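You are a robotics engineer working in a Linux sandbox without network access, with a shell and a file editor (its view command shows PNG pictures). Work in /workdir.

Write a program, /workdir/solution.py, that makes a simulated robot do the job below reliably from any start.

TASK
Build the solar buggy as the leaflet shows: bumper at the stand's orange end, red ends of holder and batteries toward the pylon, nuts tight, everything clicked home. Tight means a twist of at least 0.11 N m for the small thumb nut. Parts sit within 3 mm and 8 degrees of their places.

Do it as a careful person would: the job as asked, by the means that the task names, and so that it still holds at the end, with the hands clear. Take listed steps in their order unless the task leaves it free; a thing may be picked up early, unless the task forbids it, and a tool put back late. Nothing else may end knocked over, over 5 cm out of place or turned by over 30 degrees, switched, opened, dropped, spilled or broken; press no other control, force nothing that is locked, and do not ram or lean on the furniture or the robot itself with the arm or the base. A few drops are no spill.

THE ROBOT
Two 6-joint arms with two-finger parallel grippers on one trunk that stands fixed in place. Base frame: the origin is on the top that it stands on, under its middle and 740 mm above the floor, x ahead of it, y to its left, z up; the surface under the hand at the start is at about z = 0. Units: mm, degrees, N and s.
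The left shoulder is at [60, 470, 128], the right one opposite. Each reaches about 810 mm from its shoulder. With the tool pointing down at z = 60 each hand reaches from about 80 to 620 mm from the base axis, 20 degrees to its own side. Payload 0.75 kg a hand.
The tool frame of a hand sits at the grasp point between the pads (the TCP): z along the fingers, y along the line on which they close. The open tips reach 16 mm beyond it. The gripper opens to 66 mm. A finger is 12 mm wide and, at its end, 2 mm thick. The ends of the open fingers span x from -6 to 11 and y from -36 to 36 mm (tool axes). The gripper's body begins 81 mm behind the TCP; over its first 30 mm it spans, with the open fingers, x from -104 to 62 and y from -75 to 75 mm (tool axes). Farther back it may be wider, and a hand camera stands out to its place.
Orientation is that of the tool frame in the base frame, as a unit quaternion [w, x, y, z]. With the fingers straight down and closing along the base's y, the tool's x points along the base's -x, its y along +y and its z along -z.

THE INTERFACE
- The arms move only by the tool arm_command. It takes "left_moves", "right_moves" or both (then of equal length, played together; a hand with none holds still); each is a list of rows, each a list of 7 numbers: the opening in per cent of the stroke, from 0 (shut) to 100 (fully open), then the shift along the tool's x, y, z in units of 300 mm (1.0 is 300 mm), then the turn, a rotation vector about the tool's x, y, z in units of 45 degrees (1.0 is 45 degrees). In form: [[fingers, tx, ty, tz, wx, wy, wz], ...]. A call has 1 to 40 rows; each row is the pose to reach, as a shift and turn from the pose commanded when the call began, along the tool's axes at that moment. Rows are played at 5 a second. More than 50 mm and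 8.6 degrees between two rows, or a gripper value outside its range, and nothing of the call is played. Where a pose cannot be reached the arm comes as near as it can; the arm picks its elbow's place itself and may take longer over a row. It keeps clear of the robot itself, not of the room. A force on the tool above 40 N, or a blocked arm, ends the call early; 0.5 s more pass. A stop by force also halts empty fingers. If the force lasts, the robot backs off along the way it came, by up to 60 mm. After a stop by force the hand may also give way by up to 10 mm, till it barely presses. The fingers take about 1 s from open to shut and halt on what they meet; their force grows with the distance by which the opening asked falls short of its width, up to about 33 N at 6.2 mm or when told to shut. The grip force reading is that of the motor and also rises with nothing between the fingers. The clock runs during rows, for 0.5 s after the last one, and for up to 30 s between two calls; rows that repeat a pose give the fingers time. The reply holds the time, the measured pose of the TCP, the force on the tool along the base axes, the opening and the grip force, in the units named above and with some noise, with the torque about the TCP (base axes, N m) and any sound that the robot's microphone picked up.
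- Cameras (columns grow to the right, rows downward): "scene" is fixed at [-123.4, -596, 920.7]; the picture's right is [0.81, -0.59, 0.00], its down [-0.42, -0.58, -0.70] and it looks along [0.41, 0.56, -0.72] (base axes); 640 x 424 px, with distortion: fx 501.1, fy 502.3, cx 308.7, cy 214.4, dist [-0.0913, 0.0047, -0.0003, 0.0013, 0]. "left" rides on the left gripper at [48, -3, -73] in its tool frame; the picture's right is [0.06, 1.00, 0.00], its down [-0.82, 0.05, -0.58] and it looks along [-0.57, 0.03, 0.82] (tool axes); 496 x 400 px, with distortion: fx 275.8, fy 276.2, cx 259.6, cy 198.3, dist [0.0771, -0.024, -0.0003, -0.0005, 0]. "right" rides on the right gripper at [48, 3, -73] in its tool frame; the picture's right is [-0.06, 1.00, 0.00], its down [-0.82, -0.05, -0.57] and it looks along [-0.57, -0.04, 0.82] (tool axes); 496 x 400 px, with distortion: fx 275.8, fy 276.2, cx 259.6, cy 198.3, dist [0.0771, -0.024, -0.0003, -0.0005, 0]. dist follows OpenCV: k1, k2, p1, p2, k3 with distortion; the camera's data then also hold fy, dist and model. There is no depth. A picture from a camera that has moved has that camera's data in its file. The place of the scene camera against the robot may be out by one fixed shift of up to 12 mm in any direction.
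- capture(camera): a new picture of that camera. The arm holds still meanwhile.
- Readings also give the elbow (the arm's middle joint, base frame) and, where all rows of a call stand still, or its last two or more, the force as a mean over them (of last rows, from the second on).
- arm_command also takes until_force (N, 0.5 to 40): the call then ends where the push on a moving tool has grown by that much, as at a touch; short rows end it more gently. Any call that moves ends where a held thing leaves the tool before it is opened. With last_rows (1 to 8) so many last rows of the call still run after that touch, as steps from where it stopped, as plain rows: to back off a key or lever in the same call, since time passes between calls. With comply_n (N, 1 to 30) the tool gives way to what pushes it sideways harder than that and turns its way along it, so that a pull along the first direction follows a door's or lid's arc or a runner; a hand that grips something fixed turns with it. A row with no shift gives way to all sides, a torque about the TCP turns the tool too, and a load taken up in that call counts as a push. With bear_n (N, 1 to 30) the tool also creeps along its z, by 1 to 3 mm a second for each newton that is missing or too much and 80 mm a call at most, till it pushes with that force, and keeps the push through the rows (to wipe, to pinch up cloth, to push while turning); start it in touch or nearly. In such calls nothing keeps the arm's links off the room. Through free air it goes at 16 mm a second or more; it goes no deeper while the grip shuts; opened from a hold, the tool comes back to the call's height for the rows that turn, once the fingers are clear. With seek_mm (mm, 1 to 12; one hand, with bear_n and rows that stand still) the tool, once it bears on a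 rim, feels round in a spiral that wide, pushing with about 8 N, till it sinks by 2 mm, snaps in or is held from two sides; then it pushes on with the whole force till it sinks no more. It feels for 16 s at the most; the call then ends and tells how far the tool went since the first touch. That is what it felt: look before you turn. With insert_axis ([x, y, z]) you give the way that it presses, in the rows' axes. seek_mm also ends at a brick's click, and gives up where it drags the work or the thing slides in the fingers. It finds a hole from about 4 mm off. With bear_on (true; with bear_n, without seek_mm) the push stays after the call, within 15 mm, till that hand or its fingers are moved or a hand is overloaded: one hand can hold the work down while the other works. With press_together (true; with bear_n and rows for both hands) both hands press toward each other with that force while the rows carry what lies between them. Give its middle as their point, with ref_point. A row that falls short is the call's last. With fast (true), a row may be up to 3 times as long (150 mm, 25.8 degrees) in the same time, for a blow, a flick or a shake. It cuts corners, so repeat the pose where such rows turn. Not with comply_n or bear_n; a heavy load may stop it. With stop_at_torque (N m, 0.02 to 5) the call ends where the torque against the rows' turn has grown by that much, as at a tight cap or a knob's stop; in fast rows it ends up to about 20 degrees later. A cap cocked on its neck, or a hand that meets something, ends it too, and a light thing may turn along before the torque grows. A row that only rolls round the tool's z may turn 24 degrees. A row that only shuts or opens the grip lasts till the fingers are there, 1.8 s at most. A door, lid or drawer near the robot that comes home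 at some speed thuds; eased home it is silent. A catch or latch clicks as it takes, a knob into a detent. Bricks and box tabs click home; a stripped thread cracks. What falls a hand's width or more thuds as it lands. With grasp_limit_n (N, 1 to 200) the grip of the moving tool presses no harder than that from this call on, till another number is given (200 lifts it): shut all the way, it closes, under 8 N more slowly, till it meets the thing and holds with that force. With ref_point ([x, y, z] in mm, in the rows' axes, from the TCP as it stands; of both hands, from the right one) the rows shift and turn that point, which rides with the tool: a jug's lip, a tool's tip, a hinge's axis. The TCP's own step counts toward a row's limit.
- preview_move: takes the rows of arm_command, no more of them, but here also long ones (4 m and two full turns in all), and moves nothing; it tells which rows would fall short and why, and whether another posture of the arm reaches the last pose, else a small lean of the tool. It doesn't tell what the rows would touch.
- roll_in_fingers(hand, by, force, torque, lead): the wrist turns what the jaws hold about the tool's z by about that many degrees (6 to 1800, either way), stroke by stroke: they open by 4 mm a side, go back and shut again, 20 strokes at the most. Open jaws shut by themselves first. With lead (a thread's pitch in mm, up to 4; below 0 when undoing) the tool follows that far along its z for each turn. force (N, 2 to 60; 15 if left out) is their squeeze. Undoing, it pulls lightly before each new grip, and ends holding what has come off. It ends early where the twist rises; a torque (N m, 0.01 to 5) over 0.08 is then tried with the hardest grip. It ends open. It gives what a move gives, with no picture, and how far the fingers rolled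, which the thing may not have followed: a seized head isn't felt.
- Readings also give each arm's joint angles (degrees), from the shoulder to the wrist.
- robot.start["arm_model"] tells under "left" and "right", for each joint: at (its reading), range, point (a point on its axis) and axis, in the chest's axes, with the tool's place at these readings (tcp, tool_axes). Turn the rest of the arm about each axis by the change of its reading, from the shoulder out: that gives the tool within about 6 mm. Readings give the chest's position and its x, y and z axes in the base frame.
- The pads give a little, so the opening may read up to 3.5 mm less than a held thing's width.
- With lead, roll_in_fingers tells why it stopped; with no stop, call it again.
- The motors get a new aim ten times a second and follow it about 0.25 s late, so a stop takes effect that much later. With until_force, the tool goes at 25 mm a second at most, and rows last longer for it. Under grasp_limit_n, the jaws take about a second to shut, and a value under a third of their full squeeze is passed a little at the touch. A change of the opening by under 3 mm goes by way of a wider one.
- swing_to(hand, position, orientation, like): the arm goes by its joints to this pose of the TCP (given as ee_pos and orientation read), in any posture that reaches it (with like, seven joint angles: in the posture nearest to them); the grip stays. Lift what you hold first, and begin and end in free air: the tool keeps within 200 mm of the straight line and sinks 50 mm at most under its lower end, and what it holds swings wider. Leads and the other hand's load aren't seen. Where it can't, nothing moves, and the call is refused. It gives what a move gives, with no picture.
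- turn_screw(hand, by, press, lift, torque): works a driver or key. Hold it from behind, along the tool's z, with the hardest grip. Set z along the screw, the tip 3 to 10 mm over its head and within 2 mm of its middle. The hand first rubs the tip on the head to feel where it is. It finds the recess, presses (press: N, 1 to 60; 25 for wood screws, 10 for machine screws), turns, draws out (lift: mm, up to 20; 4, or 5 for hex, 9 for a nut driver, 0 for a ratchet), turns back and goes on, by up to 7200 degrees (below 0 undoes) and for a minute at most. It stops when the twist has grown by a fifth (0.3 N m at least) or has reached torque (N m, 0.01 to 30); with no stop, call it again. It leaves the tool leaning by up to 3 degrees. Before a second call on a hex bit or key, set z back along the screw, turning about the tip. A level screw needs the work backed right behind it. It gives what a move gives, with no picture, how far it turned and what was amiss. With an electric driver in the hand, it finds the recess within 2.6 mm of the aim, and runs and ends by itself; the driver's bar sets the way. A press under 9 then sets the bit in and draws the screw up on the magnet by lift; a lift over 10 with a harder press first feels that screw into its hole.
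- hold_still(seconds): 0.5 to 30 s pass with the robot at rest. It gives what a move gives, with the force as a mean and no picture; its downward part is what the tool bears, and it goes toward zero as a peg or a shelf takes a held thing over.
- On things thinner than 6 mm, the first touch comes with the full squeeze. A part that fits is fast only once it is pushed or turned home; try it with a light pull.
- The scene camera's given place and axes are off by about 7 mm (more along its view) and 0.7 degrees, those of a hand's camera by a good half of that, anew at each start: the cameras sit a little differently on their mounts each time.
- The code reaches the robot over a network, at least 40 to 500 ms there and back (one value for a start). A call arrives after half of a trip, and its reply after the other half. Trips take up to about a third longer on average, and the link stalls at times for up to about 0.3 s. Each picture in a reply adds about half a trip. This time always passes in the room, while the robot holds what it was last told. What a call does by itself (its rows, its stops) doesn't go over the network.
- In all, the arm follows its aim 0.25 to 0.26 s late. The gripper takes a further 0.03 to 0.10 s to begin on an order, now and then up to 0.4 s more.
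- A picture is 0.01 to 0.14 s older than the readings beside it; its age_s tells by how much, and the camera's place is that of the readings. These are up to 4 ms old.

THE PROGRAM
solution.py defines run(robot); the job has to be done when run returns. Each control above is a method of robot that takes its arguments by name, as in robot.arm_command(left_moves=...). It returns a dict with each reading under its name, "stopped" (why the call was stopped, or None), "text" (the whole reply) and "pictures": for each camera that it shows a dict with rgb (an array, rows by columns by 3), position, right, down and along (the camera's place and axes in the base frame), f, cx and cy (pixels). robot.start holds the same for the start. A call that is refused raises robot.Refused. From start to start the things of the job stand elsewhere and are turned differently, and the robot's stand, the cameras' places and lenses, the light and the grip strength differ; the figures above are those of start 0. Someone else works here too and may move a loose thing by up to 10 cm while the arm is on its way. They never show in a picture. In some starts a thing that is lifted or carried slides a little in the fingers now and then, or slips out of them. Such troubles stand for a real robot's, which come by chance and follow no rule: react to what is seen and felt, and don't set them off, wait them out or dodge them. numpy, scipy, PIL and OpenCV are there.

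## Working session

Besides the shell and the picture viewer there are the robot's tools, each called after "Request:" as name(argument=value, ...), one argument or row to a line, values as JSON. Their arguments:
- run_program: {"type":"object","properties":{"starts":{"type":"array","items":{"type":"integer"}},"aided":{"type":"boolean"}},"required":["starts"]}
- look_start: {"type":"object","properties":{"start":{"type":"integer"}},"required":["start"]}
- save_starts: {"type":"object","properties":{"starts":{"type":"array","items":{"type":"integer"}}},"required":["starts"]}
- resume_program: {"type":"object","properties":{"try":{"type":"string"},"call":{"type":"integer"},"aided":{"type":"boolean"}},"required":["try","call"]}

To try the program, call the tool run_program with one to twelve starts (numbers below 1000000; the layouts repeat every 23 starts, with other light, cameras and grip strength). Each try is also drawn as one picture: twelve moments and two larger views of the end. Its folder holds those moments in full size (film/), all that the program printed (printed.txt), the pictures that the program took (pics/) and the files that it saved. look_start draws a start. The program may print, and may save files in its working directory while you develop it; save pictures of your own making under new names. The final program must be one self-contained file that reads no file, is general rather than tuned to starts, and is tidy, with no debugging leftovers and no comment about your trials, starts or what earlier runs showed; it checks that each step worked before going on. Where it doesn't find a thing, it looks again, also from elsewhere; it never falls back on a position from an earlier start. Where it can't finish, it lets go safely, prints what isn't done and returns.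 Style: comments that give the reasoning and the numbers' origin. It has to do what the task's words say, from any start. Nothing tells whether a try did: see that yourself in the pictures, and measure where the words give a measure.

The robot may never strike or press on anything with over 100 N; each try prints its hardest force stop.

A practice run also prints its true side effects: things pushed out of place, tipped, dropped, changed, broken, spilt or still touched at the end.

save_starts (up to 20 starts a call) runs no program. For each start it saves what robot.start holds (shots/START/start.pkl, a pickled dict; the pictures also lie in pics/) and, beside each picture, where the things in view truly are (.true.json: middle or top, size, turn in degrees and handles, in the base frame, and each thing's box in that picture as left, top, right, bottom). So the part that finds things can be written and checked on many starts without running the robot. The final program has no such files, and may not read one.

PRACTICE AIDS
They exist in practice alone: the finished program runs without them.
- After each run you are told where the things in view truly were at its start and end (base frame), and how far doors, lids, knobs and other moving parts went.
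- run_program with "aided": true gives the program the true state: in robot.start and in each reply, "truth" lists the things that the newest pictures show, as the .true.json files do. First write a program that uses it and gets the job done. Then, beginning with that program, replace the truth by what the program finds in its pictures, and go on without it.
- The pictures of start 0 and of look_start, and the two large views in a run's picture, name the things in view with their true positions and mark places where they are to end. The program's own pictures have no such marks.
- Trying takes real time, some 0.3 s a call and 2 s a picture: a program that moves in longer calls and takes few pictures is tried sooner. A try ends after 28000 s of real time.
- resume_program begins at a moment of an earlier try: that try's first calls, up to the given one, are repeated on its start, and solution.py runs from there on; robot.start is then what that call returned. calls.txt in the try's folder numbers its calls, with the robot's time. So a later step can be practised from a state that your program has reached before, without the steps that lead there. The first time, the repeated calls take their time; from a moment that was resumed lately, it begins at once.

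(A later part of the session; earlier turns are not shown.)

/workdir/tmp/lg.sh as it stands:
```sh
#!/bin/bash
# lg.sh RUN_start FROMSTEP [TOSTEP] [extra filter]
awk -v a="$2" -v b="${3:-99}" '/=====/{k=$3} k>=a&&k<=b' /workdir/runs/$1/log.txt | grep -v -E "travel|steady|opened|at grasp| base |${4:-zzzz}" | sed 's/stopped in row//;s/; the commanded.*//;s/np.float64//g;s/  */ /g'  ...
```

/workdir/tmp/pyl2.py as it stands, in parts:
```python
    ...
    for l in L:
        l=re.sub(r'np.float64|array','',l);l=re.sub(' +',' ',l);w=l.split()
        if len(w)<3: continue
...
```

Request:
run_program(
  starts=[69,70,71,72,74,75,76,88,79,80],
)

```text
start 69: the program ran to its end; ended at 2157 s after 973 calls; force stops 2, the hardest at 40 N; side effects: none; picture: runs/037_start69/film.png
truly, at the start (base frame, mm): buggy chassis middle [131.0, -4.0, 28.0], turned -106.0 degrees; wheel axle middle [457.0, -68.0, 22.0], turned 79.0 degrees; wheel axle middle [236.0, 334.0, 22.0], turned 5.0 degrees; panel spacer middle [381.0, -124.0, 18.0], turned -143.0 degrees; panel spacer middle [363.0, -348.0, 18.0], turned 139.0 degrees; roof panel middle [475.0, -174.0, 14.0], turned -101.0 degrees; buggy motor middle [311.0, -315.0, 8.0], turned -155.0 degrees; axle keeper middle [239.0, 150.0, 5.0], turned -107.0 degrees; axle keeper middle [463.0, 409.0, 5.0], turned -172.0 degrees; bumper middle [392.0, 253.0, 7.0], turned -142.0 degrees; twin cell holder middle [485.0, 143.0, 9.0], turned 113.0 degrees; solar battery middle [470.0, 45.0, 7.0], turned -18.0 degrees; solar battery middle [351.0, 157.0, 7.0], turned -68.0 degrees; switch block middle [530.0, -280.0, 9.0], turned -120.0 degrees; small thumb nut middle [261.0, -95.0, 7.0], turned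 -117.0 degrees; small thumb nut middle [371.0, -201.0, 7.0], turned -34.0 degrees
truly, at the end (base frame, mm): buggy chassis middle [335.0, -10.0, 48.0], turned -90.0 degrees; wheel axle middle [335.0, -96.0, 31.0], turned 90.0 degrees; wheel axle middle [334.0, 86.0, 31.0], turned -90.0 degrees; roof panel middle [334.0, -8.0, 62.0], turned 90.0 degrees; buggy motor middle [334.0, 62.0, 92.0], turned 180.0 degrees; axle keeper middle [335.0, -96.0, 43.0], turned -90.0 degrees; axle keeper middle [334.0, 86.0, 43.0], turned 90.0 degrees; bumper middle [335.0, -118.0, 31.0], turned -90.0 degrees; twin cell holder middle [335.0, -8.0, 33.0], turned -90.0 degrees; solar battery middle [319.0, -8.0, 34.0], turned -90.0 degrees; small thumb nut middle [335.0, -50.0, 70.0], turned 53.0 degrees; small thumb nut middle [334.0, 34.0, 70.0], turned 160.0 degrees; motor pylon middle [334.0, 58.0, 58.0], turned 90.0 degrees; saddle clip middle [334.0, 58.0, 94.0], turned 90.0 degrees; pusher propeller middle [334.0, 81.0, 92.0], turned -180.0 degrees; blue scoop middle [344.0, 376.0, 26.0], turned -90.0 degrees
a catch has let go; pressing the parts home again

start 70: the program ran to its end; ended at 2195 s after 908 calls; force stops 2, the hardest at 43 N; side effects: none; picture: runs/037_start70/film.png
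truly, at the start (base frame, mm): buggy chassis middle [449.0, 7.0, 28.0], turned -103.0 degrees; wheel axle middle [157.0, -133.0, 22.0], turned -82.0 degrees; wheel axle middle [304.0, 239.0, 22.0], turned 166.0 degrees; panel spacer middle [477.0, -365.0, 18.0], turned 167.0 degrees; panel spacer middle [228.0, -270.0, 18.0], turned -127.0 degrees; roof panel middle [485.0, -182.0, 14.0], turned -87.0 degrees; buggy motor middle [273.0, -277.0, 8.0], turned 169.0 degrees; axle keeper middle [209.0, -41.0, 5.0], turned -32.0 degrees; axle keeper middle [598.0, 244.0, 5.0], turned -84.0 degrees; bumper middle [378.0, 266.0, 7.0], turned -139.0 degrees; twin cell holder middle [478.0, 184.0, 9.0], turned -88.0 degrees; solar battery middle [662.0, 305.0, 7.0], turned 37.0 degrees; solar battery middle [257.0, 59.0, 7.0], turned 113.0 degrees; switch block middle [591.0, -260.0, 9.0], turned 88.0 degrees; small thumb nut middle [287.0, -185.0, 7.0], turned 142.0 degrees; small thumb nut middle [259.0, -129.0, 7.0], turned -133.0 degrees
truly, at the end (base frame, mm): buggy chassis middle [335.0, -10.0, 48.0], turned -90.0 degrees; wheel axle middle [336.0, -96.0, 31.0], turned 90.0 degrees; wheel axle middle [335.0, 86.0, 31.0], turned -90.0 degrees; panel spacer middle [335.0, 34.0, 42.0], turned 118.0 degrees; roof panel middle [335.0, -8.0, 62.0], turned 90.0 degrees; buggy motor middle [334.0, 61.0, 92.0], turned 180.0 degrees; axle keeper middle [335.0, -96.0, 43.0], turned 90.0 degrees; axle keeper middle [335.0, 86.0, 43.0], turned -89.0 degrees; bumper middle [335.0, -118.0, 31.0], turned 90.0 degrees; twin cell holder middle [335.0, -8.0, 33.0], turned -90.0 degrees; solar battery middle [320.0, -8.0, 34.0], turned -90.0 degrees; small thumb nut middle [335.0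, 34.0, 70.0], turned -53.0 degrees; small thumb nut middle [335.0, -50.0, 70.0], turned -1.0 degrees; motor pylon middle [335.0, 58.0, 58.0], turned 90.0 degrees; saddle clip middle [335.0, 58.0, 94.0], turned -89.0 degrees; pusher propeller middle [334.0, 81.0, 92.0], turned 180.0 degrees
the axle isn't where it was; trying again
a catch has let go; pressing the parts home again

start 71: the program ran to its end; ended at 2294 s after 1027 calls; force stops 4, the hardest at 44 N; side effects: none; picture: runs/037_start71/film.png
truly, at the start (base frame, mm): buggy chassis middle [397.0, 23.0, 28.0], turned -89.0 degrees; wheel axle middle [250.0, 204.0, 22.0], turned -55.0 degrees; wheel axle middle [84.0, 263.0, 22.0], turned 97.0 degrees; panel spacer middle [215.0, -131.0, 18.0], turned -77.0 degrees; panel spacer middle [390.0, -268.0, 18.0], turned 128.0 degrees; roof panel middle [442.0, -172.0, 14.0], turned -88.0 degrees; buggy motor middle [375.0, -184.0, 8.0], turned 177.0 degrees; axle keeper middle [85.0, 45.0, 5.0], turned -107.0 degrees; axle keeper middle [564.0, 254.0, 5.0], turned -41.0 degrees; bumper middle [367.0, 262.0, 7.0], turned -176.0 degrees; twin cell holder middle [440.0, 190.0, 9.0], turned -90.0 degrees; solar battery middle [491.0, 244.0, 7.0], turned 94.0 degrees; solar battery middle [210.0, 38.0, 7.0], turned 8.0 degrees; switch block middle [120.0, -90.0, 9.0], turned -74.0 degrees; small thumb nut middle [226.0, -181.0, 7.0], turned -36.0 degrees; small thumb nut middle [222.0, -254.0, 7.0], turned -157.0 degrees
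truly, at the end (base frame, mm): buggy chassis middle [285.0, -10.0, 48.0], turned -90.0 degrees; wheel axle middle [285.0, -96.0, 31.0], turned -90.0 degrees; wheel axle middle [284.0, 86.0, 31.0], turned 90.0 degrees; panel spacer middle [285.0, 33.0, 42.0], turned 147.0 degrees; roof panel middle [285.0, -8.0, 62.0], turned 90.0 degrees; buggy motor middle [285.0, 62.0, 92.0], turned -180.0 degrees; axle keeper middle [285.0, -96.0, 43.0], turned 90.0 degrees; axle keeper middle [285.0, 86.0, 43.0], turned 91.0 degrees; bumper middle [285.0, -118.0, 31.0], turned 90.0 degrees; twin cell holder middle [285.0, -8.0, 33.0], turned -90.0 degrees; solar battery middle [270.0, -8.0, 34.0], turned -89.0 degrees; small thumb nut middle [285.0, -50.0, 70.0], turned 169.0 degrees; small thumb nut middle [285.0, 34.0, 70.0], turned 45.0 degrees; motor pylon middle [285.0, 58.0, 58.0], turned -90.0 degrees; saddle clip middle [285.0, 58.0, 94.0], turned -90.0 degrees; pusher propeller middle [285.0, 81.0, 92.0], turned 0.0 degrees
the axle isn't where it was; trying again
there is no clear way for the left arm; trying again
there is no clear way for the left arm; trying again
a catch has let go; pressing the parts home again

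start 72: the program ran to its end; ended at 2220 s after 1025 calls; force stops 0; side effects: none; picture: runs/037_start72/film.png
truly, at the start (base frame, mm): buggy chassis middle [206.0, -108.0, 28.0], turned -90.0 degrees; wheel axle middle [427.0, -36.0, 22.0], turned -94.0 degrees; wheel axle middle [187.0, 209.0, 22.0], turned -65.0 degrees; panel spacer middle [192.0, -283.0, 18.0], turned 176.0 degrees; panel spacer middle [368.0, -469.0, 18.0], turned 171.0 degrees; roof panel middle [486.0, -224.0, 14.0], turned -86.0 degrees; buggy motor middle [358.0, -355.0, 8.0], turned 172.0 degrees; axle keeper middle [226.0, 112.0, 5.0], turned -92.0 degrees; axle keeper middle [546.0, 317.0, 5.0], turned -119.0 degrees; bumper middle [319.0, 217.0, 7.0], turned -127.0 degrees; twin cell holder middle [614.0, 224.0, 9.0], turned -168.0 degrees; solar battery middle [406.0, 145.0, 7.0], turned 32.0 degrees; solar battery middle [474.0, 81.0, 7.0], turned 77.0 degrees; switch block middle [264.0, -258.0, 9.0], turned -92.0 degrees; small thumb nut middle [360.0, -227.0, 7.0], turned -74.0 degrees; small thumb nut middle [312.0, -271.0, 7.0], turned -54.0 degrees
truly, at the end (base frame, mm): buggy chassis middle [335.0, -60.0, 48.0], turned -90.0 degrees; wheel axle middle [334.0, -147.0, 31.0], turned -90.0 degrees; wheel axle middle [335.0, 36.0, 31.0], turned 90.0 degrees; panel spacer middle [335.0, -16.0, 42.0], turned 52.0 degrees; roof panel middle [335.0, -58.0, 62.0], turned 90.0 degrees; buggy motor middle [335.0, 12.0, 92.0], turned -180.0 degrees; axle keeper middle [335.0, -146.0, 43.0], turned -90.0 degrees; axle keeper middle [335.0, 36.0, 43.0], turned 90.0 degrees; bumper middle [335.0, -168.0, 31.0], turned -90.0 degrees; twin cell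 holder middle [335.0, -58.0, 33.0], turned -90.0 degrees; solar battery middle [320.0, -58.0, 34.0], turned -89.0 degrees; small thumb nut middle [335.0, -100.0, 70.0], turned 35.0 degrees; small thumb nut middle [335.0, -16.0, 70.0], turned 83.0 degrees; motor pylon middle [335.0, 8.0, 58.0], turned 90.0 degrees; saddle clip middle [335.0, 8.0, 94.0], turned -90.0 degrees; pusher propeller middle [334.0, 31.0, 92.0], turned -180.0 degrees
the battery isn't where it was; trying again
stopped in row 6 (left hand): the held thing left the tool; the commanded pose is now the measured one; trying again
stopped in row 9 (left hand): the held thing left the tool; the commanded pose is now the measured one; trying again

start 74: the program ran to its end; ended at 2471 s after 1091 calls; force stops 0; side effects: none; picture: runs/037_start74/film.png
truly, at the start (base frame, mm): buggy chassis middle [471.0, 47.0, 28.0], turned -85.0 degrees; wheel axle middle [235.0, 3.0, 22.0], turned 150.0 degrees; wheel axle middle [142.0, 148.0, 22.0], turned -158.0 degrees; panel spacer middle [267.0, -322.0, 18.0], turned 59.0 degrees; panel spacer middle [240.0, -230.0, 18.0], turned 174.0 degrees; roof panel middle [485.0, -138.0, 14.0], turned -90.0 degrees; buggy motor middle [389.0, -258.0, 8.0], turned 177.0 degrees; axle keeper middle [503.0, 423.0, 5.0], turned 35.0 degrees; axle keeper middle [291.0, 335.0, 5.0], turned -40.0 degrees; bumper middle [385.0, 276.0, 7.0], turned -105.0 degrees; twin cell holder middle [492.0, 230.0, 9.0], turned -103.0 degrees; solar battery middle [369.0, 212.0, 7.0], turned -152.0 degrees; solar battery middle [273.0, 246.0, 7.0], turned 74.0 degrees; switch block middle [349.0, -147.0, 9.0], turned 99.0 degrees; small thumb nut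 middle [378.0, -194.0, 7.0], turned -135.0 degrees; small thumb nut middle [280.0, -243.0, 7.0], turned -86.0 degrees
truly, at the end (base frame, mm): buggy chassis middle [335.0, 40.0, 48.0], turned -90.0 degrees; wheel axle middle [335.0, -47.0, 31.0], turned -90.0 degrees; wheel axle middle [335.0, 136.0, 31.0], turned -90.0 degrees; panel spacer middle [335.0, 83.0, 42.0], turned -60.0 degrees; roof panel middle [334.0, 41.0, 62.0], turned -90.0 degrees; buggy motor middle [334.0, 112.0, 92.0], turned -180.0 degrees; axle keeper middle [335.0, -46.0, 43.0], turned 90.0 degrees; axle keeper middle [335.0, 136.0, 43.0], turned -90.0 degrees; bumper middle [335.0, -68.0, 31.0], turned -90.0 degrees; twin cell holder middle [335.0, 42.0, 33.0], turned -90.0 degrees; solar battery middle [320.0, 42.0, 34.0], turned -91.0 degrees; small thumb nut middle [335.0, 0.0, 70.0], turned 11.0 degrees; small thumb nut middle [335.0, 84.0, 70.0], turned 52.0 degrees; motor pylon middle [335.0, 108.0, 58.0], turned 90.0 degrees; saddle clip middle [335.0, 108.0, 94.0], turned 90.0 degrees; pusher propeller middle [334.0, 131.0, 92.0], turned 0.0 degrees
a pose is beyond the right arm's reach; trying again
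the pylon isn't where it was; trying again
a pose is beyond the right arm's reach; trying again
stopped in row 7 (left hand): the held thing left the tool; the commanded pose is now the measured one; trying again
stopped in row 8 (left hand): the held thing left the tool; the commanded pose is now the measured one; trying again

start 75: the program ran to its end; ended at 3011 s after 1280 calls; force stops 0; side effects: none; picture: runs/037_start75/film.png
truly, at the start (base frame, mm): buggy chassis middle [427.0, -81.0, 28.0], turned -92.0 degrees; wheel axle middle [104.0, -146.0, 22.0], turned -61.0 degrees; wheel axle middle [151.0, -10.0, 22.0], turned -85.0 degrees; panel spacer middle [224.0, -144.0, 18.0], turned 165.0 degrees; panel spacer middle [501.0, -400.0, 18.0], turned 87.0 degrees; roof panel middle [435.0, -288.0, 14.0], turned -90.0 degrees; buggy motor middle [272.0, -340.0, 8.0], turned 153.0 degrees; axle keeper middle [433.0, 307.0, 5.0], turned -143.0 degrees; axle keeper middle [346.0, 87.0, 5.0], turned -151.0 degrees; bumper middle [221.0, 128.0, 7.0], turned 22.0 degrees; twin cell holder middle [431.0, 95.0, 9.0], turned -118.0 degrees; solar battery middle [359.0, -53.0, 7.0], turned -116.0 degrees; solar battery middle [273.0, 89.0, 7.0], turned -119.0 degrees; switch block middle [149.0, -282.0, 9.0], turned -111.0 degrees; small thumb nut middle [194.0, -267.0, 7.0], turned -128.0 degrees; small thumb nut middle [196.0, -319.0, 7.0], turned 165.0 degrees
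truly, at the end (base frame, mm): buggy chassis middle [285.0, -110.0, 48.0], turned -90.0 degrees; wheel axle middle [285.0, -195.0, 31.0], turned -90.0 degrees; wheel axle middle [285.0, -13.0, 31.0], turned 90.0 degrees; panel spacer middle [286.0, -66.0, 42.0], turned -152.0 degrees; panel spacer middle [285.0, -150.0, 42.0], turned -85.0 degrees; roof panel middle [285.0, -108.0, 62.0], turned -90.0 degrees; buggy motor middle [269.0, -50.0, 96.0], turned -172.0 degrees; axle keeper middle [285.0, -14.0, 43.0], turned 90.0 degrees; axle keeper middle [285.0, -196.0, 43.0], turned -90.0 degrees; bumper middle [285.0, -218.0, 31.0], turned 90.0 degrees; twin cell holder middle [285.0, -108.0, 33.0], turned -90.0 degrees; solar battery middle [270.0, -108.0, 34.0], turned -90.0 degrees; switch block middle [285.0, -171.0, 33.0], turned -90.0 degrees; small thumb nut middle [285.0, -150.0, 70.0], turned 19.0 degrees; small thumb nut middle [285.0, -66.0, 70.0], turned -20.0 degrees; motor pylon middle [279.0, -47.0, 63.0], turned -79.0 degrees
stopped in row 11 (left hand): the held thing left the tool; the commanded pose is now the measured one; trying again
the propeller can't be gripped as it seems to lie; trying again
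the propeller can't be gripped as it seems to lie; trying again
the propeller can't be gripped as it seems to lie; trying again
the propeller can't be gripped as it seems to lie; trying again
the propeller can't be gripped as it seems to lie; trying again
the propeller can't be gripped as it seems to lie; trying again
the propeller can't be gripped as it seems to lie; trying again
the propeller can't be gripped as it seems to lie; trying again
the propeller can't be gripped as it seems to lie; trying again
the propeller can't be gripped as it seems to lie; trying again
the propeller can't be gripped as it seems to lie; trying again
the propeller can't be gripped as it seems to lie; trying again
the propeller can't be gripped as it seems to lie; trying again
the propeller can't be gripped as it seems to lie; trying again
the propeller can't be gripped as it seems to lie; trying again
the propeller can't be gripped as it seems to lie; trying again
the propeller can't be gripped as it seems to lie; trying again
the propeller can't be gripped as it seems to lie; trying again
the propeller can't be gripped as it seems to lie; trying again
the propeller can't be gripped as it seems to lie; trying again
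the propeller can't be gripped as it seems to lie; trying again
the propeller can't be gripped as it seems to lie; trying again
the propeller can't be gripped as it seems to lie; trying again

start 76: the program ran to its end; ended at 2427 s after 994 calls; force stops 0; side effects: none; picture: runs/037_start76/film.png
truly, at the start (base frame, mm): buggy chassis middle [444.0, 67.0, 28.0], turned -96.0 degrees; wheel axle middle [213.0, 73.0, 22.0], turned 140.0 degrees; wheel axle middle [266.0, 361.0, 22.0], turned -5.0 degrees; panel spacer middle [524.0, -203.0, 18.0], turned -175.0 degrees; panel spacer middle [362.0, -274.0, 18.0], turned 64.0 degrees; roof panel middle [465.0, -169.0, 14.0], turned -92.0 degrees; buggy motor middle [287.0, -90.0, 8.0], turned -149.0 degrees; axle keeper middle [132.0, 306.0, 5.0], turned -145.0 degrees; axle keeper middle [646.0, 338.0, 5.0], turned -110.0 degrees; bumper middle [479.0, 279.0, 7.0], turned -60.0 degrees; twin cell holder middle [376.0, 265.0, 9.0], turned -74.0 degrees; solar battery middle [394.0, 370.0, 7.0], turned 86.0 degrees; solar battery middle [509.0, 170.0, 7.0], turned -88.0 degrees; switch block middle [216.0, -39.0, 9.0], turned 7.0 degrees; small thumb nut middle [296.0, -147.0, 7.0], turned 137.0 degrees; small thumb nut middle [397.0, -232.0, 7.0], turned -32.0 degrees
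truly, at the end (base frame, mm): buggy chassis middle [335.0, 40.0, 48.0], turned -90.0 degrees; wheel axle middle [336.0, -46.0, 31.0], turned -89.0 degrees; wheel axle middle [335.0, 136.0, 31.0], turned 90.0 degrees; panel spacer middle [335.0, 84.0, 42.0], turned -89.0 degrees; roof panel middle [335.0, 42.0, 62.0], turned -90.0 degrees; buggy motor middle [334.0, 111.0, 92.0], turned -179.0 degrees; axle keeper middle [335.0, -46.0, 43.0], turned 90.0 degrees; axle keeper middle [335.0, 136.0, 43.0], turned -89.0 degrees; bumper middle [335.0, -68.0, 31.0], turned -90.0 degrees; twin cell holder middle [335.0, 42.0, 33.0], turned -90.0 degrees; solar battery middle [320.0, 42.0, 34.0], turned -90.0 degrees; switch block middle [335.0, -21.0, 33.0], turned -90.0 degrees; small thumb nut middle [335.0, 84.0, 70.0], turned 18.0 degrees; small thumb nut middle [335.0, 0.0, 70.0], turned 146.0 degrees; motor pylon middle [335.0, 108.0, 58.0], turned 90.0 degrees; saddle clip middle [335.0, 108.0, 94.0], turned 90.0 degrees

start 88: the program ran to its end; ended at 2951 s after 1114 calls; force stops 6, the hardest at 42 N; side effects: none; picture: runs/037_start88/film.png
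truly, at the start (base frame, mm): buggy chassis middle [455.0, 40.0, 28.0], turned -90.0 degrees; wheel axle middle [209.0, 14.0, 22.0], turned 171.0 degrees; wheel axle middle [260.0, 281.0, 22.0], turned 121.0 degrees; panel spacer middle [392.0, 89.0, 18.0], turned 138.0 degrees; panel spacer middle [311.0, -273.0, 18.0], turned 56.0 degrees; roof panel middle [483.0, -144.0, 14.0], turned -88.0 degrees; buggy motor middle [442.0, -239.0, 8.0], turned 153.0 degrees; axle keeper middle [391.0, 280.0, 5.0], turned 12.0 degrees; axle keeper middle [214.0, 115.0, 5.0], turned 76.0 degrees; bumper middle [267.0, 390.0, 7.0], turned 147.0 degrees; twin cell holder middle [482.0, 211.0, 9.0], turned -106.0 degrees; solar battery middle [409.0, 199.0, 7.0], turned -174.0 degrees; solar battery middle [519.0, 417.0, 7.0], turned 17.0 degrees; switch block middle [384.0, -195.0, 9.0], turned 57.0 degrees; small thumb nut middle [221.0, -91.0, 7.0], turned -60.0 degrees; small thumb nut middle [150.0, -270.0, 7.0], turned 125.0 degrees
truly, at the end (base frame, mm): buggy chassis middle [321.0, 25.0, 55.0], turned -80.0 degrees; wheel axle middle [337.0, -59.0, 41.0], turned -82.0 degrees; wheel axle middle [305.0, 120.0, 39.0], turned 99.0 degrees; panel spacer middle [392.0, 89.0, 18.0], turned 138.0 degrees; panel spacer middle [199.0, 98.0, 18.0], turned -31.0 degrees; roof panel middle [483.0, -144.0, 14.0], turned -88.0 degrees; buggy motor middle [442.0, -239.0, 8.0], turned 153.0 degrees; axle keeper middle [304.0, 120.0, 50.0], turned 100.0 degrees; axle keeper middle [330.0, -23.0, 49.0], turned 123.0 degrees; bumper middle [341.0, -81.0, 38.0], turned -80.0 degrees; twin cell holder middle [322.0, 27.0, 40.0], turned -80.0 degrees; solar battery middle [336.0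, 30.0, 42.0], turned -80.0 degrees; solar battery middle [307.0, 25.0, 40.0], turned -80.0 degrees; small thumb nut middle [221.0, -91.0, 7.0], turned -60.0 degrees; small thumb nut middle [150.0, -270.0, 7.0], turned 125.0 degrees; motor pylon middle [409.0, -141.0, 34.0], turned -99.0 degrees
the buggy can't be made out; trying again
the buggy can't be made out; trying again
stopped in row 9 (right hand): the force on the tool passed its limit at 41 N (the readings are from after the stop); the commanded pose is now the measured one; trying again
stopped in row 9 (right hand): the force on the tool passed its limit at 40 N (the readings are from after the stop); the commanded pose is now the measured one; trying again
stopped in row 11 (right hand): the force on the tool passed its limit at 41 N (the readings are from after the stop); the commanded pose is now the measured one; trying again
stopped in row 14 (left hand): the force on the tool passed its limit at 40 N (the readings are from after the stop); the commanded pose is now the measured one; trying again
the spacer isn't where it was; trying again
the spacer isn't where it was; trying again
the buggy can't be made out; trying again
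the buggy can't be made out; trying again
stopped in row 16 (left hand): the force on the tool passed its limit at 42 N (the readings are from after the stop); the commanded pose is now the measured one; trying again
stopped in row 18 (left hand): the force on the tool passed its limit at 41 N (the readings are from after the stop); the commanded pose is now the measured one; trying again
the buggy can't be made out; trying again

start 79: the program ran to its end; ended at 3251 s after 1384 calls; force stops 3, the hardest at 45 N; side effects: none; picture: runs/037_start79/film.png
truly, at the start (base frame, mm): buggy chassis middle [383.0, 55.0, 28.0], turned -98.0 degrees; wheel axle middle [203.0, -21.0, 22.0], turned -145.0 degrees; wheel axle middle [138.0, 85.0, 22.0], turned 84.0 degrees; panel spacer middle [204.0, -110.0, 18.0], turned -27.0 degrees; panel spacer middle [521.0, -300.0, 18.0], turned -156.0 degrees; roof panel middle [441.0, -153.0, 14.0], turned -94.0 degrees; buggy motor middle [373.0, -225.0, 8.0], turned 150.0 degrees; axle keeper middle [246.0, 333.0, 5.0], turned 127.0 degrees; axle keeper middle [188.0, 182.0, 5.0], turned 152.0 degrees; bumper middle [267.0, 252.0, 7.0], turned 86.0 degrees; twin cell holder middle [393.0, 245.0, 9.0], turned -67.0 degrees; solar battery middle [467.0, 131.0, 7.0], turned 107.0 degrees; solar battery middle [323.0, 228.0, 7.0], turned 96.0 degrees; switch block middle [411.0, -386.0, 9.0], turned -125.0 degrees; small thumb nut middle [246.0, -151.0, 7.0], turned -166.0 degrees; small thumb nut middle [241.0, -250.0, 7.0], turned 51.0 degrees
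truly, at the end (base frame, mm): buggy chassis middle [284.0, 88.0, 51.0], turned -90.0 degrees; wheel axle middle [275.0, 17.0, 46.0], turned 71.0 degrees; wheel axle middle [284.0, 184.0, 38.0], turned 90.0 degrees; panel spacer middle [284.0, 48.0, 44.0], turned -174.0 degrees; roof panel middle [285.0, 89.0, 66.0], turned -91.0 degrees; buggy motor middle [379.0, 33.0, 7.0], turned 177.0 degrees; axle keeper middle [396.0, -99.0, 5.0], turned -95.0 degrees; axle keeper middle [355.0, 194.0, 5.0], turned -110.0 degrees; bumper middle [285.0, -20.0, 31.0], turned 90.0 degrees; twin cell holder middle [284.0, 90.0, 37.0], turned -90.0 degrees; solar battery middle [269.0, 90.0, 37.0], turned -90.0 degrees; small thumb nut middle [284.0, 47.0, 73.0], turned -3.0 degrees; small thumb nut middle [284.0, 131.0, 76.0], turned 74.0 degrees; motor pylon middle [284.0, 155.0, 64.0], turned 90.0 degrees; saddle clip middle [372.0, 235.0, 10.0], turned -120.0 degrees; pusher propeller middle [154.0, -331.0, 7.0], turned -16.0 degrees
the keeper isn't where it was; trying again
stopped in row 6 (right hand): the force on the tool passed its limit at 40 N (the readings are from after the stop); the commanded pose is now the measured one; trying again
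the buggy can't be made out; trying again
the buggy can't be made out; trying again
the buggy can't be made out; trying again
the buggy can't be made out; trying again
the buggy can't be made out; trying again
the buggy can't be made out; trying again
the buggy can't be made out; trying again
the buggy can't be made out; trying again
the buggy can't be made out; trying again
the buggy can't be made out; trying again
the buggy can't be made out; trying again
the buggy can't be made out; trying again
the buggy can't be made out; trying again
the buggy can't be made out; trying again
the buggy can't be made out; trying again
the buggy can't be made out; trying again
the buggy can't be made out; trying again
stopped in row 5 (right hand): the force on the tool passed its limit at 40 N (the readings are from after the stop); the commanded pose is now the measured one; trying again
stopped in row 3 (right hand): the force on the tool passed its limit at 45 N (the readings are from after the stop); the commanded pose is now the measured one; trying again
the buggy can't be made out; trying again
the buggy can't be made out; trying again
the buggy can't be made out; trying again
the buggy can't be made out; trying again
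the buggy can't be made out; trying again

start 80: the program ran to its end; ended at 1872 s after 856 calls; force stops 0; side effects: none; picture: runs/037_start80/film.png
truly, at the start (base frame, mm): buggy chassis middle [480.0, -6.0, 28.0], turned -86.0 degrees; wheel axle middle [197.0, -74.0, 22.0], turned 1.0 degrees; wheel axle middle [192.0, 288.0, 22.0], turned 68.0 degrees; panel spacer middle [260.0, -186.0, 18.0], turned 14.0 degrees; panel spacer middle [259.0, 59.0, 18.0], turned -157.0 degrees; roof panel middle [472.0, -196.0, 14.0], turned -83.0 degrees; buggy motor middle [390.0, -308.0, 8.0], turned -174.0 degrees; axle keeper middle [104.0, -11.0, 5.0], turned 134.0 degrees; axle keeper middle [230.0, 166.0, 5.0], turned -88.0 degrees; bumper middle [307.0, 207.0, 7.0], turned -122.0 degrees; twin cell holder middle [456.0, 210.0, 9.0], turned -80.0 degrees; solar battery middle [528.0, 372.0, 7.0], turned 93.0 degrees; solar battery middle [298.0, 314.0, 7.0], turned 13.0 degrees; switch block middle [451.0, -288.0, 9.0], turned 3.0 degrees; small thumb nut middle [101.0, -91.0, 7.0], turned -165.0 degrees; small thumb nut middle [315.0, -229.0, 7.0], turned -124.0 degrees
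truly, at the end (base frame, mm): buggy chassis middle [335.0, -10.0, 48.0], turned -90.0 degrees; wheel axle middle [335.0, -97.0, 31.0], turned 90.0 degrees; wheel axle middle [335.0, 86.0, 31.0], turned -90.0 degrees; panel spacer middle [335.0, 33.0, 42.0], turned -148.0 degrees; roof panel middle [335.0, -8.0, 62.0], turned -90.0 degrees; axle keeper middle [335.0, -96.0, 43.0], turned -90.0 degrees; axle keeper middle [335.0, 86.0, 43.0], turned 91.0 degrees; bumper middle [335.0, -118.0, 31.0], turned 90.0 degrees; twin cell holder middle [335.0, -8.0, 33.0], turned -90.0 degrees; solar battery middle [320.0, -8.0, 34.0], turned -90.0 degrees; small thumb nut middle [335.0, -50.0, 70.0], turned -54.0 degrees; small thumb nut middle [335.0, 34.0, 70.0], turned 40.0 degrees; motor pylon middle [335.0, 58.0, 58.0], turned 90.0 degrees; saddle clip middle [335.0, 58.0, 94.0], turned 91.0 degrees; pusher propeller middle [335.0, 81.0, 92.0], turned 0.0 degrees; blue scoop middle [344.0, 448.0, 26.0], turned -90.0 degrees
```

```bash
cd /workdir; W=150 bash tmp/lg.sh 037_start88 3 4; echo; tail -3 runs/037_start76/log.txt | cut -c1-100;  W=150 bash tmp/lg.sh 037_start79 1 4 candidate
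```

```text
143 ===== 3 keeper t 340 real 418
143 plan keeper left seat 3.35 [223.98 115.08] [346.22 -45.12] 36 36 [10. 10.] [ 0. -5.8 17.18]
147 hover 0.97 0.95 66 [0.2 0.42 0.2 ]
149 hover 0.95 0.94 88 [0.25 0.25 0.1 ]
153 shut 23.10 24 [2.08 0.27 1.1 ]
155 in hand [0.88 0.88 0.88 0.87 0.82] 59 [0.19 0.01 0. ] [-0.11 -0.23 -0.58]
155 carry [38. 39. 41. 41. 68. 96. 85.] 84.80
166 off [-0.57 -0.18 9.91] [-0.19 0.35 -0.27]
167 in [-0.89 -1.29 6.98] [-0.8 -0.5 8.5] 23.10 False
168 sought [-6.9 0.78 2.61] [ 8.6 -14.9 10.5] 23.10 False
169 moved [-5.92 -0.75 2.76] [ 3.7 -7.3 4.4] False
170 press 14 [-3.7 9.5 10.4] False
170 pressed [-5.96 -0.77 2.26] [-3.7 9.5 10.4] 23.10 False
176 hover 0.57 0.51 44 [-0.86 -3.79 2.08]
182 press 14 [ 1.3 2.5 20.5] False
183 press 28 [ 3.1 1.8 38.1] False
183 tips [-0.02 1.76 -0.49] [ 3.1 1.8 38.1] False
187 ===== 4 keeper t 461 real 511
187 plan keeper left seat 0.87 [401.34 280.77] [345.2 136.88] 36 36 [0. 0.] [ 0. -3.6 17. ]
190 hover 0.80 0.79 74 [ 0.48 -0.72 -0.39]
192 hover 0.83 0.81 99 [-0.04 0.55 0.93]
197 shut 23.10 24 [-0.79 -0.43 0.73]
199 in hand [0.88 0.88 0.89 0.54 0.47] 69 [0.26 0. 0.19] [-0.17 -0.46 -0.01]
199 carry [37. 37. 37. 37. 49. 77. 85.] 84.83
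209 off [-1.19 -0.97 9.57] [-0.55 -0.14 -0.29]
216 off [0.5 0.22 9.03] [ 0.04 -0.06 -0.04]
217 ! snap 
217 in [-0.16 -0.06 0.33] [0.5 1.2 7.6] 23.10 True
217 pressed [-0.16 -0.06 0.33] [0.5 1.2 7.6] 23.10 True

993 base 0.56 611 [ 0.48 -1.74  0.8 ] [ 0.58 -0.04 -0.09]
993 DONE t 2421 real 2215 MB 328
993 travel 1 -0.10
79 ===== 1 axle t 176 real 293
79 plan axle right seat 2.14 [204.52 -18.86] [287.45 -43.58] 24 20 [0. 0.] [ 0. -3.6 34.6]
82 hover 0.83 0.55 153 [ 1.13 0.11 -0.01]
84 hover 0.77 0.54 206 [0.08 0.28 0.25]
89 shut 10.70 12 [ 1.9 -0.76 -0.22]
91 in hand [0.54 0.58 0.58 0.3 0.18] 157 [ 1.23 -0.37 -1.49] [-0.1 0.66 0.4 ]
91 carry [61. 81. 75. 77. 73. 68. 83.] 80.08
103 off [ 0.57 0.26 18.45] [-0.16 0.53 -0.17]
104 in [-0.53 1.57 7.84] [0.5 1.8 3.2] 10.40 False
105 moved [-0.2 1.63 0.76] [0.5 0.4 5.3] False
109 ===== 2 axle t 247 real 344
109 plan axle left seat 3.28 [138.91 87.06] [284.86 139.97] 24 17.60 [0. 0.] [ 0. -3.6 34.6]
112 hover 0.82 0.68 151 [ 1.05 -0.53 -0.36]
114 hover 0.70 0.61 228 [-0.17 -0.44 0.34]
118 shut 10.70 12 [ 0.72 -0.55 1.14]
120 in hand [0.52 0.55 0.55 0.27 0.17] 184 [ 0.69 -0.29 -0.78] [-0.1 0.84 0.23]
120 carry [54. 55. 55. 53. 53. 65. 88.] 79.44
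130 off [-0.2 0.19 15.98] [0.48 0.01 0.18]
131 in [-0.8 0.4 5.74] [-0.1 1. 2. ] 10.70 False
132 moved [-1.08 -0.21 0.24] [ 1.2 -2.1 5.8] False
136 ===== 3 keeper t 309 real 387
136 plan keeper left seat 1.49 [187.44 183.83] [287.52 -42.26] 36 36 [0. 0.] [ 0. 3.6 17. ]
140 hover 0.82 0.80 74 [ 0.39 -1.76 -0.73]
142 hover 0.02 0.00 99 [-1.15 1.44 -0.58]
142 TROUBLE the keeper isn't where it was [186.92 179.19 39.43]
159 search keeper 0.96 (array([150., 269., 5.]), 0, True)
159 plan keeper left seat 1.80 [243.83 335.94] [287.52 -42.26] 36 36 [0. 0.] [ 0. -3.6 17. ]
161 hover 0.86 0.84 74 [ 0.56 -0.55 -0.07]
163 hover 0.93 0.91 99 [-0.28 -0.26 0.65]
167 shut 22.90 24 [ 0.9 0.72 -0.15]
169 in hand [0.89 0.89 0.89 0.41 0.69] 74 [ 0.15 -0.01 0.34] [-0.05 -0.41 -0.26]
169 carry [40. 44. 47. 38. 38. 83. 86.] 85.86
178 off [-0.4 0.7 9.05] [-0.38 -0.73 -0.17]
184 off [ 0.33 -0.16 8.6 ] [-0.32 -0.13 0.21]
185 ! snap 
185 in [0.11 0.08 0.37] [ 3. -3. 8.8] 22.90 True
185 pressed [0.11 0.08 0.37] [ 3. -3. 8.8] 22.90 True
189 ===== 4 keeper t 432 real 479
189 plan keeper left seat 1.27 [149.51 268.95] [285.07 139.31] 36 36 [0. 0.] [ 0. 3.6 17. ]
191 hover 0.83 0.82 74 [ 0.04 -0.99 -0.46]
193 hover 0.86 0.84 99 [0.21 0.54 0.66]
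199 shut 22.90 24 [0.41 0.89 0.92]
201 in hand [0.88 0.89 0.89 0.48 0.45] 73 [-0.05 -0.04 0.38] [ 0.23 -0.45 -0.01]
201 carry [39. 37. 43. 43. 46. 69. 85.] 84.83
208 off [ 0.56 0.35 11.48] [-0.37 0.51 0.23]
209 ! snap 
209 in [ 0.22 -0.8 0.79] [ 1.4 1.6 11.8] 22.90 True
209 pressed [ 0.22 -0.8 0.79] [ 1.4 1.6 11.8] 22.90 True
```

```bash
cd /workdir; W=140 bash tmp/lg.sh 037_start79 5 13 "candidate|hover|shut| off |stroke| nut " | head -120; grep -n "TROUBLE" runs/037_start79/log.txt | head -5 | cut -c1-120
```

```text
213 ===== 5 bumper t 484 real 514
213 plan bumper left 0.00 25.93 [265.95 255.11] [150. 140.] 66.00 66.00 [0. 0.] [-3.6 0. 19. ]
224 in hand [0.89 0.9 0.9 0.9 0.9 ] 91 [-0.37 -0.04 0.26] [-0.18 0.04 -0.09]
224 carry [40. 39. 39. 39. 39. 39. 41.] 40.82
228 put down [-1.58 -0.36 -0.61]
231 plan bumper left 0.00 25.87 [148.93 138.81] [150. 140.] 66.00 66.00 [0. 0.] [-3.6 0. 19. ]
241 in hand [0.87 0.87 0.87 0.87 0.69] 92 [-0.15 0.05 0.2 ] [-0.13 0.17 0.01]
241 carry [39. 39. 39. 40. 40. 41. 41.] 41.09
244 put down [-1.08 0.94 0.31]
247 plan bumper right seat 14.74 [150.28 138.56] [287.65 -65. ] 66.00 59.80 [20. 20.] [-10.17 0. 20.92]
262 in hand [0.83 0.87 0.87 0.86 0.86] 66 [ 0.66 -0.05 0.12] [-0.19 0.33 0.38]
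262 carry [44. 42. 44. 49. 78. 93. 85.] 79.54
271 in [-0.42 0.39 3.66] [1.2 0. 2. ] 55.10 False
272 moved [-0.56 0.84 0.96] [1.5 0. 5.4] False
273 ! snap 
273 press 14 [ 1.8 0.3 20.3] True
273 pressed [-0.23 0.71 0.25] [ 1.8 0.3 20.3] 55.10 True
277 ===== 6 switch t 632 real 628
277 plan switch right seat 2.34 [ 416.58 -381.87] [286.6 -17.4] 34 34 [0. 0.] [ 3.6 0. 24.5]
290 in hand [0.87 0.87 0.87 0.56 0.61] 59 [0.06 0. 0.06] [ 0.02 -0.57 0.2 ]
290 carry [ 45. 44. 44. 44. 44. 74. 106.] 78.02
298 in [-0.3 0.78 0.94] [0.4 0.4 4. ] 20.70 False
299 ! snap 
299 press 14 [ 1.3 -0.5 22. ] True
299 pressed [-0.13 0.39 0.47] [ 1.3 -0.5 22. ] 20.70 True
303 ===== 7 holder t 688 real 666
303 plan holder left seat 1.72 [392.81 249.33] [285.71 46.53] 27 27 [0. 0.] [-13.9 0. 19.5]
314 in hand [0.88 0.88 0.88 0.34 0.48] 200 [-0.04 -0.02 0.1 ] [-0.2 -0.13 -0.21]
314 carry [ 42. 41. 40. 40. 40. 82. 107.] 77.18
326 in [ 0. -0.58 5.44] [1.2 0.2 7. ] 14.10 False
327 ! 12 (left hand): it sank and bears again, or is held from two sides
327 sought [-0.4 0.63 0.84] [-1.5 1.6 2.4] 14.10 False
328 press 14 [ 3.1 -4.8 20.2] False
328 pressed [-0.6 0.41 0.46] [ 3.1 -4.8 20.2] 14.10 False
340 ! snap 
340 press 14 [ 1.8 -1.6 20.1] True
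340 tips [-0.01 -0.76 -0.39] [ 1.8 -1.6 20.1] True
344 ===== 8 battery t 790 real 760
344 plan battery left seat 7.96 [322.15 231.69] [303.78 44.84] 26 17.80 [ 0. 15.] [ 3.6 0. 20. ]
359 in hand [0.72 0.72 0.72 0.57 0.48] 122 [ 0.55 0.01 -0.54] [0. 1.67 0.01]
359 carry [40. 39. 40. 41. 42. 61. 85.] 85.25
368 in [ 0.38 -0.46 10.14] [ 1.5 -1.3 2. ] 12.60 False
369 moved [ 0.47 -0.6 4.19] [-1.6 3.5 9.2] False
370 ! snap 
370 press 14 [ 1. -0.9 17. ] True
370 pressed [ 0. -0.33 -0.42] [ 1. -0.9 17. ] 12.90 True
374 ===== 9 battery t 872 real 837
374 plan battery left seat 10.01 [467.79 136.43] [271.42 44.69] 19.60 17.80 [15. 15.] [-3.6 3.36 19.56]
385 in hand [0.81 0.83 0.83 0.53 0.52] 92 [0.24 0.12 0.37] [-0.01 -0.32 -0.24]
385 carry [39. 42. 42. 40. 62. 85. 93.] 85.93
392 in [-0.62 -0.5 9.27] [ 0.6 -1.5 2.6] 12.90 False
393 moved [-0.24 -0.34 3.86] [0.5 1.9 9.4] False
394 ! snap 
394 press 14 [ 1.6 0.6 17.1] True
394 pressed [-0.46 0.07 0.07] [ 1.6 0.6 17.1] 12.90 True
398 ===== 10 spacer t 928 real 902
398 plan spacer right seat 1.24 [ 206.93 -108.42] [286.53 2.66] 26 26 [0. 0.] [-3.6 0. 34. ]
409 in hand [0.79 0.8 0.8 0.6 0.5 ] 34 [ 0.27 -0.07 0.08] [-0.04 -0.46 0. ]
409 carry [ 54. 54. 54. 54. 59. 93. 134.] 133.80
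419 in [-0.19 0.35 44.65] [0.6 2.8 3.4] 12.60 False
420 moved [-0.5 0.37 -0.29] [1.9 0.9 2.5] False
424 ===== 11 spacer t 988 real 952
424 plan spacer right seat 3.15 [ 525.65 -294.76] [285.43 87.95] 26 26 [10. 10.] [-4.12 -2.38 33.27]
436 in hand [0.66 0.67 0.67 0.47 0.44] 30 [ 0.09 -0.08 0.47] [0.13 0.4 0.03]
436 carry [ 54. 55. 62. 62. 55. 64. 134.] 134.48
447 in [-0.65 0.27 48.9 ] [ 6.7 14.4 4.4] 12.60 False
448 ! 12 (right hand): it sank and bears again, or is held from two sides
448 sought [ 0.56 -0.38 -1.41] [-1.3 -2.6 2.6] 12.60 False
452 ===== 12 panel t 1051 real 1016
452 plan panel right seat 1.78 [ 444.55 -148.14] [286.87 46.39] 66.00 66.00 [0. 0.] [-3.6 0. 12.7]
463 in hand [0.76 0.76 0.76 0.24 0.22] 548 [-0.08 -0.04 -0.05] [-0.07 -0.15 0.07]
463 carry [ 42. 40. 36. 36. 51. 85. 112.] 111.58
484 in [-1.75 -0.09 5.31] [3.9 8. 6.5] 54.80 False
485 moved [-1.8 0.03 2.64] [2.2 4.5 6.7] False
495 press 7 [ 1.9 -3.8 17.5] False
495 tips [-0.38 -1.07 0.74] [ 1.9 -3.8 17.5] False
511 in hand [0.9 0.91 0.91 0.91 0.91] 36 [-0.06 0. 0.1 ] [0.42 0.33 0. ]
511 carry [ 41. 40. 40. 40. 40. 64. 120.] 120.16
519 in [0.68 0.33 5.12] [ 5. 5.9 10.1] 19.60 False
607 ! 17 (right hand): the torque grew by the amount asked
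618 ! 2 (right hand): the torque grew by the amount asked
620 ! 4 (right hand): the torque grew by the amount asked
620 tighten True 7.40 [1.8 3.8 2.6]
59:142 TROUBLE the keeper isn't where it was [186.92 179.19  39.43]
456:834 TROUBLE stopped in row 6 (right hand): the force on the tool passed its limit at 40 N (the readings are from aft
468:850 TROUBLE the buggy can't be made out [284.88 112.05 138.76]
484:873 TROUBLE the buggy can't be made out [285.37 109.65 138.27]
499:893 TROUBLE the buggy can't be made out [285.82 116.46 140.72]
```

```bash
cd /workdir; sed -n 425,486p runs/037_start79/log.txt | grep -v "travel" | sed 's/np.float64//g;s/  */ /g;s/; the comm.*//' | cut -c1-150
```

```text
791 press 14 [ 2.3 0.6 19.8] True
791 pressed [-0.54 0.93 0.22] [ 2.3 0.6 19.8] 25.50 True
793 opened [-0.51 -0.24 -0.14] 40.30
795 base 0.70 709 [-1.63 -1.24 1.1 ] [0.1 0.05 0.51]
795 ===== 16 motor t 1833 real 1775
795 plan motor right seat 11.90 [ 374.55 -224.7 ] [285.38 111.92] 31.80 31.80 [20. 20.] [ 1.06 0. 20.95]
797 hover 0.67 0.51 131 [-0.52 1.57 -0.94]
799 hover 0.65 0.52 169 [ 0.17 0.37 -0.69]
803 at grasp [1.54 0.07 0.2 ]
804 shut 18.50 19.80 [0.46 0.4 0.16]
806 in hand [0.66 0.66 0.66 0.37 0.43] 115 [-0.72 -0.07 -0.52] [ 0.04 -0.3 0.3 ]
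806 carry [ 40. 44. 44. 40. 40. 61. 136.] 135.81
809 steady
809 base 0.69 580 [-0.41 -0.14 1.06] [-0.03 0.07 -0.1 ]
816 base 0.67 825 [-0.13 0.14 1.08] [0.08 0.02 0.02]
816 off [-0.14 0.39 10.25] [ 0.23 -0.1 0.06]
817 in [-2.12 0.85 3.89] [ 5.4 12.1 1. ] 18.50 False
818 moved [-2.2 1.16 4.35] [5.6 8.4 0.2] False
820 steady
820 base 0.71 595 [-0.16 -0.21 1.2 ] [ 0.03 0.02 -0.06]
827 base 0.69 851 [-0.31 -0.18 1.03] [ 0.05 0.01 -0.01]
827 off [-0.1 0.36 12.18] [ 0.14 -0.23 0.17]
828 in [-0.69 0.55 7.29] [ 1.1 1. -1.2] 18.50 False
829 sought [-1.2 0.82 -0.26] [0. 3.3 5.2] 18.50 False
831 opened [-0.39 -1.96 -1.18] 31.10
833 base 0.18 861 [-1.35 1.74 0.37] [ 1.06 -0.66 0.91]
833 ===== 17 clip t 1932 real 1878
833 plan clip right seat 8.32 [ 458.49 -257.77] [285.38 111.92] 39 39 [20. 20.] [-0.04 0. 23.63]
834 ! stopped in row 6 (right hand): the force on the tool passed its limit at 40 N (the readings are from after the stop)
834 TROUBLE stopped in row 6 (right hand): the force on the tool passed its limit at 40 N (the readings are from after the stop)
835 ! thud 
835 plan clip right seat 8.37 [ 458.49 -257.77] [285.38 111.92] 39 39 [20. 20.] [ 0.04 0. 23.63]
839 hover 0.89 0.86 63 [-0.91 0.16 0.61]
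841 hover 0.87 0.83 92 [0.23 0.33 0.95]
844 at grasp [ 1.12 -0.98 0.71]
845 shut 26.30 27 [ 0.98 -0.91 1.04]
847 in hand [0.8 0.8 0.82 0.8 0.69] 64 [ 0.09 0.02 -0.25] [-0.9 0.96 -0.8 ]
847 carry [ 42. 47. 47. 43. 43. 99. 138.] 138.29
850 steady
850 base 0.12 692 [ 0.38 2.43 -1.53] [ 0.7 -0.24 -1.56]
850 TROUBLE the buggy can't be made out [284.88 112.05 138.76]
851 carry [155. 125. 90. 65. 42. 42. 44.] 44.09
854 steady
856 put down [-3.18 0.34 -2.45]
858 opened [-0.1 0.09 -0.07] 39.20
859 plan clip left seat 3.12 [149.67 142.26] [285.38 111.92] 39 39 [0. 0.] [ 3.6 0. 25. ]
862 hover 0.86 0.80 60 [ 1.19 -1.64 0.36]
864 hover 0.85 0.80 61 [-0.07 -0.14 0.65]
868 at grasp [-0.06 -0.02 0.64]
869 shut 26.30 27 [ 0.21 -0.29 1.79]
871 in hand [0.78 0.79 0.79 0.97 0.8 ] 58 [ 0.04 0.03 -0.13] [ 0.38 1.02 -0.04]
871 carry [ 45. 43. 43. 43. 47. 97. 139.] 139.34
873 steady
873 base 0.21 876 [0.56 0.06 1.15] [-0.07 0.43 0.11]
873 TROUBLE the buggy can't be made out [285.37 109.65 138.27]
874 carry [149. 95. 43. 43. 43. 43. 45.] 45.14
876 steady
```

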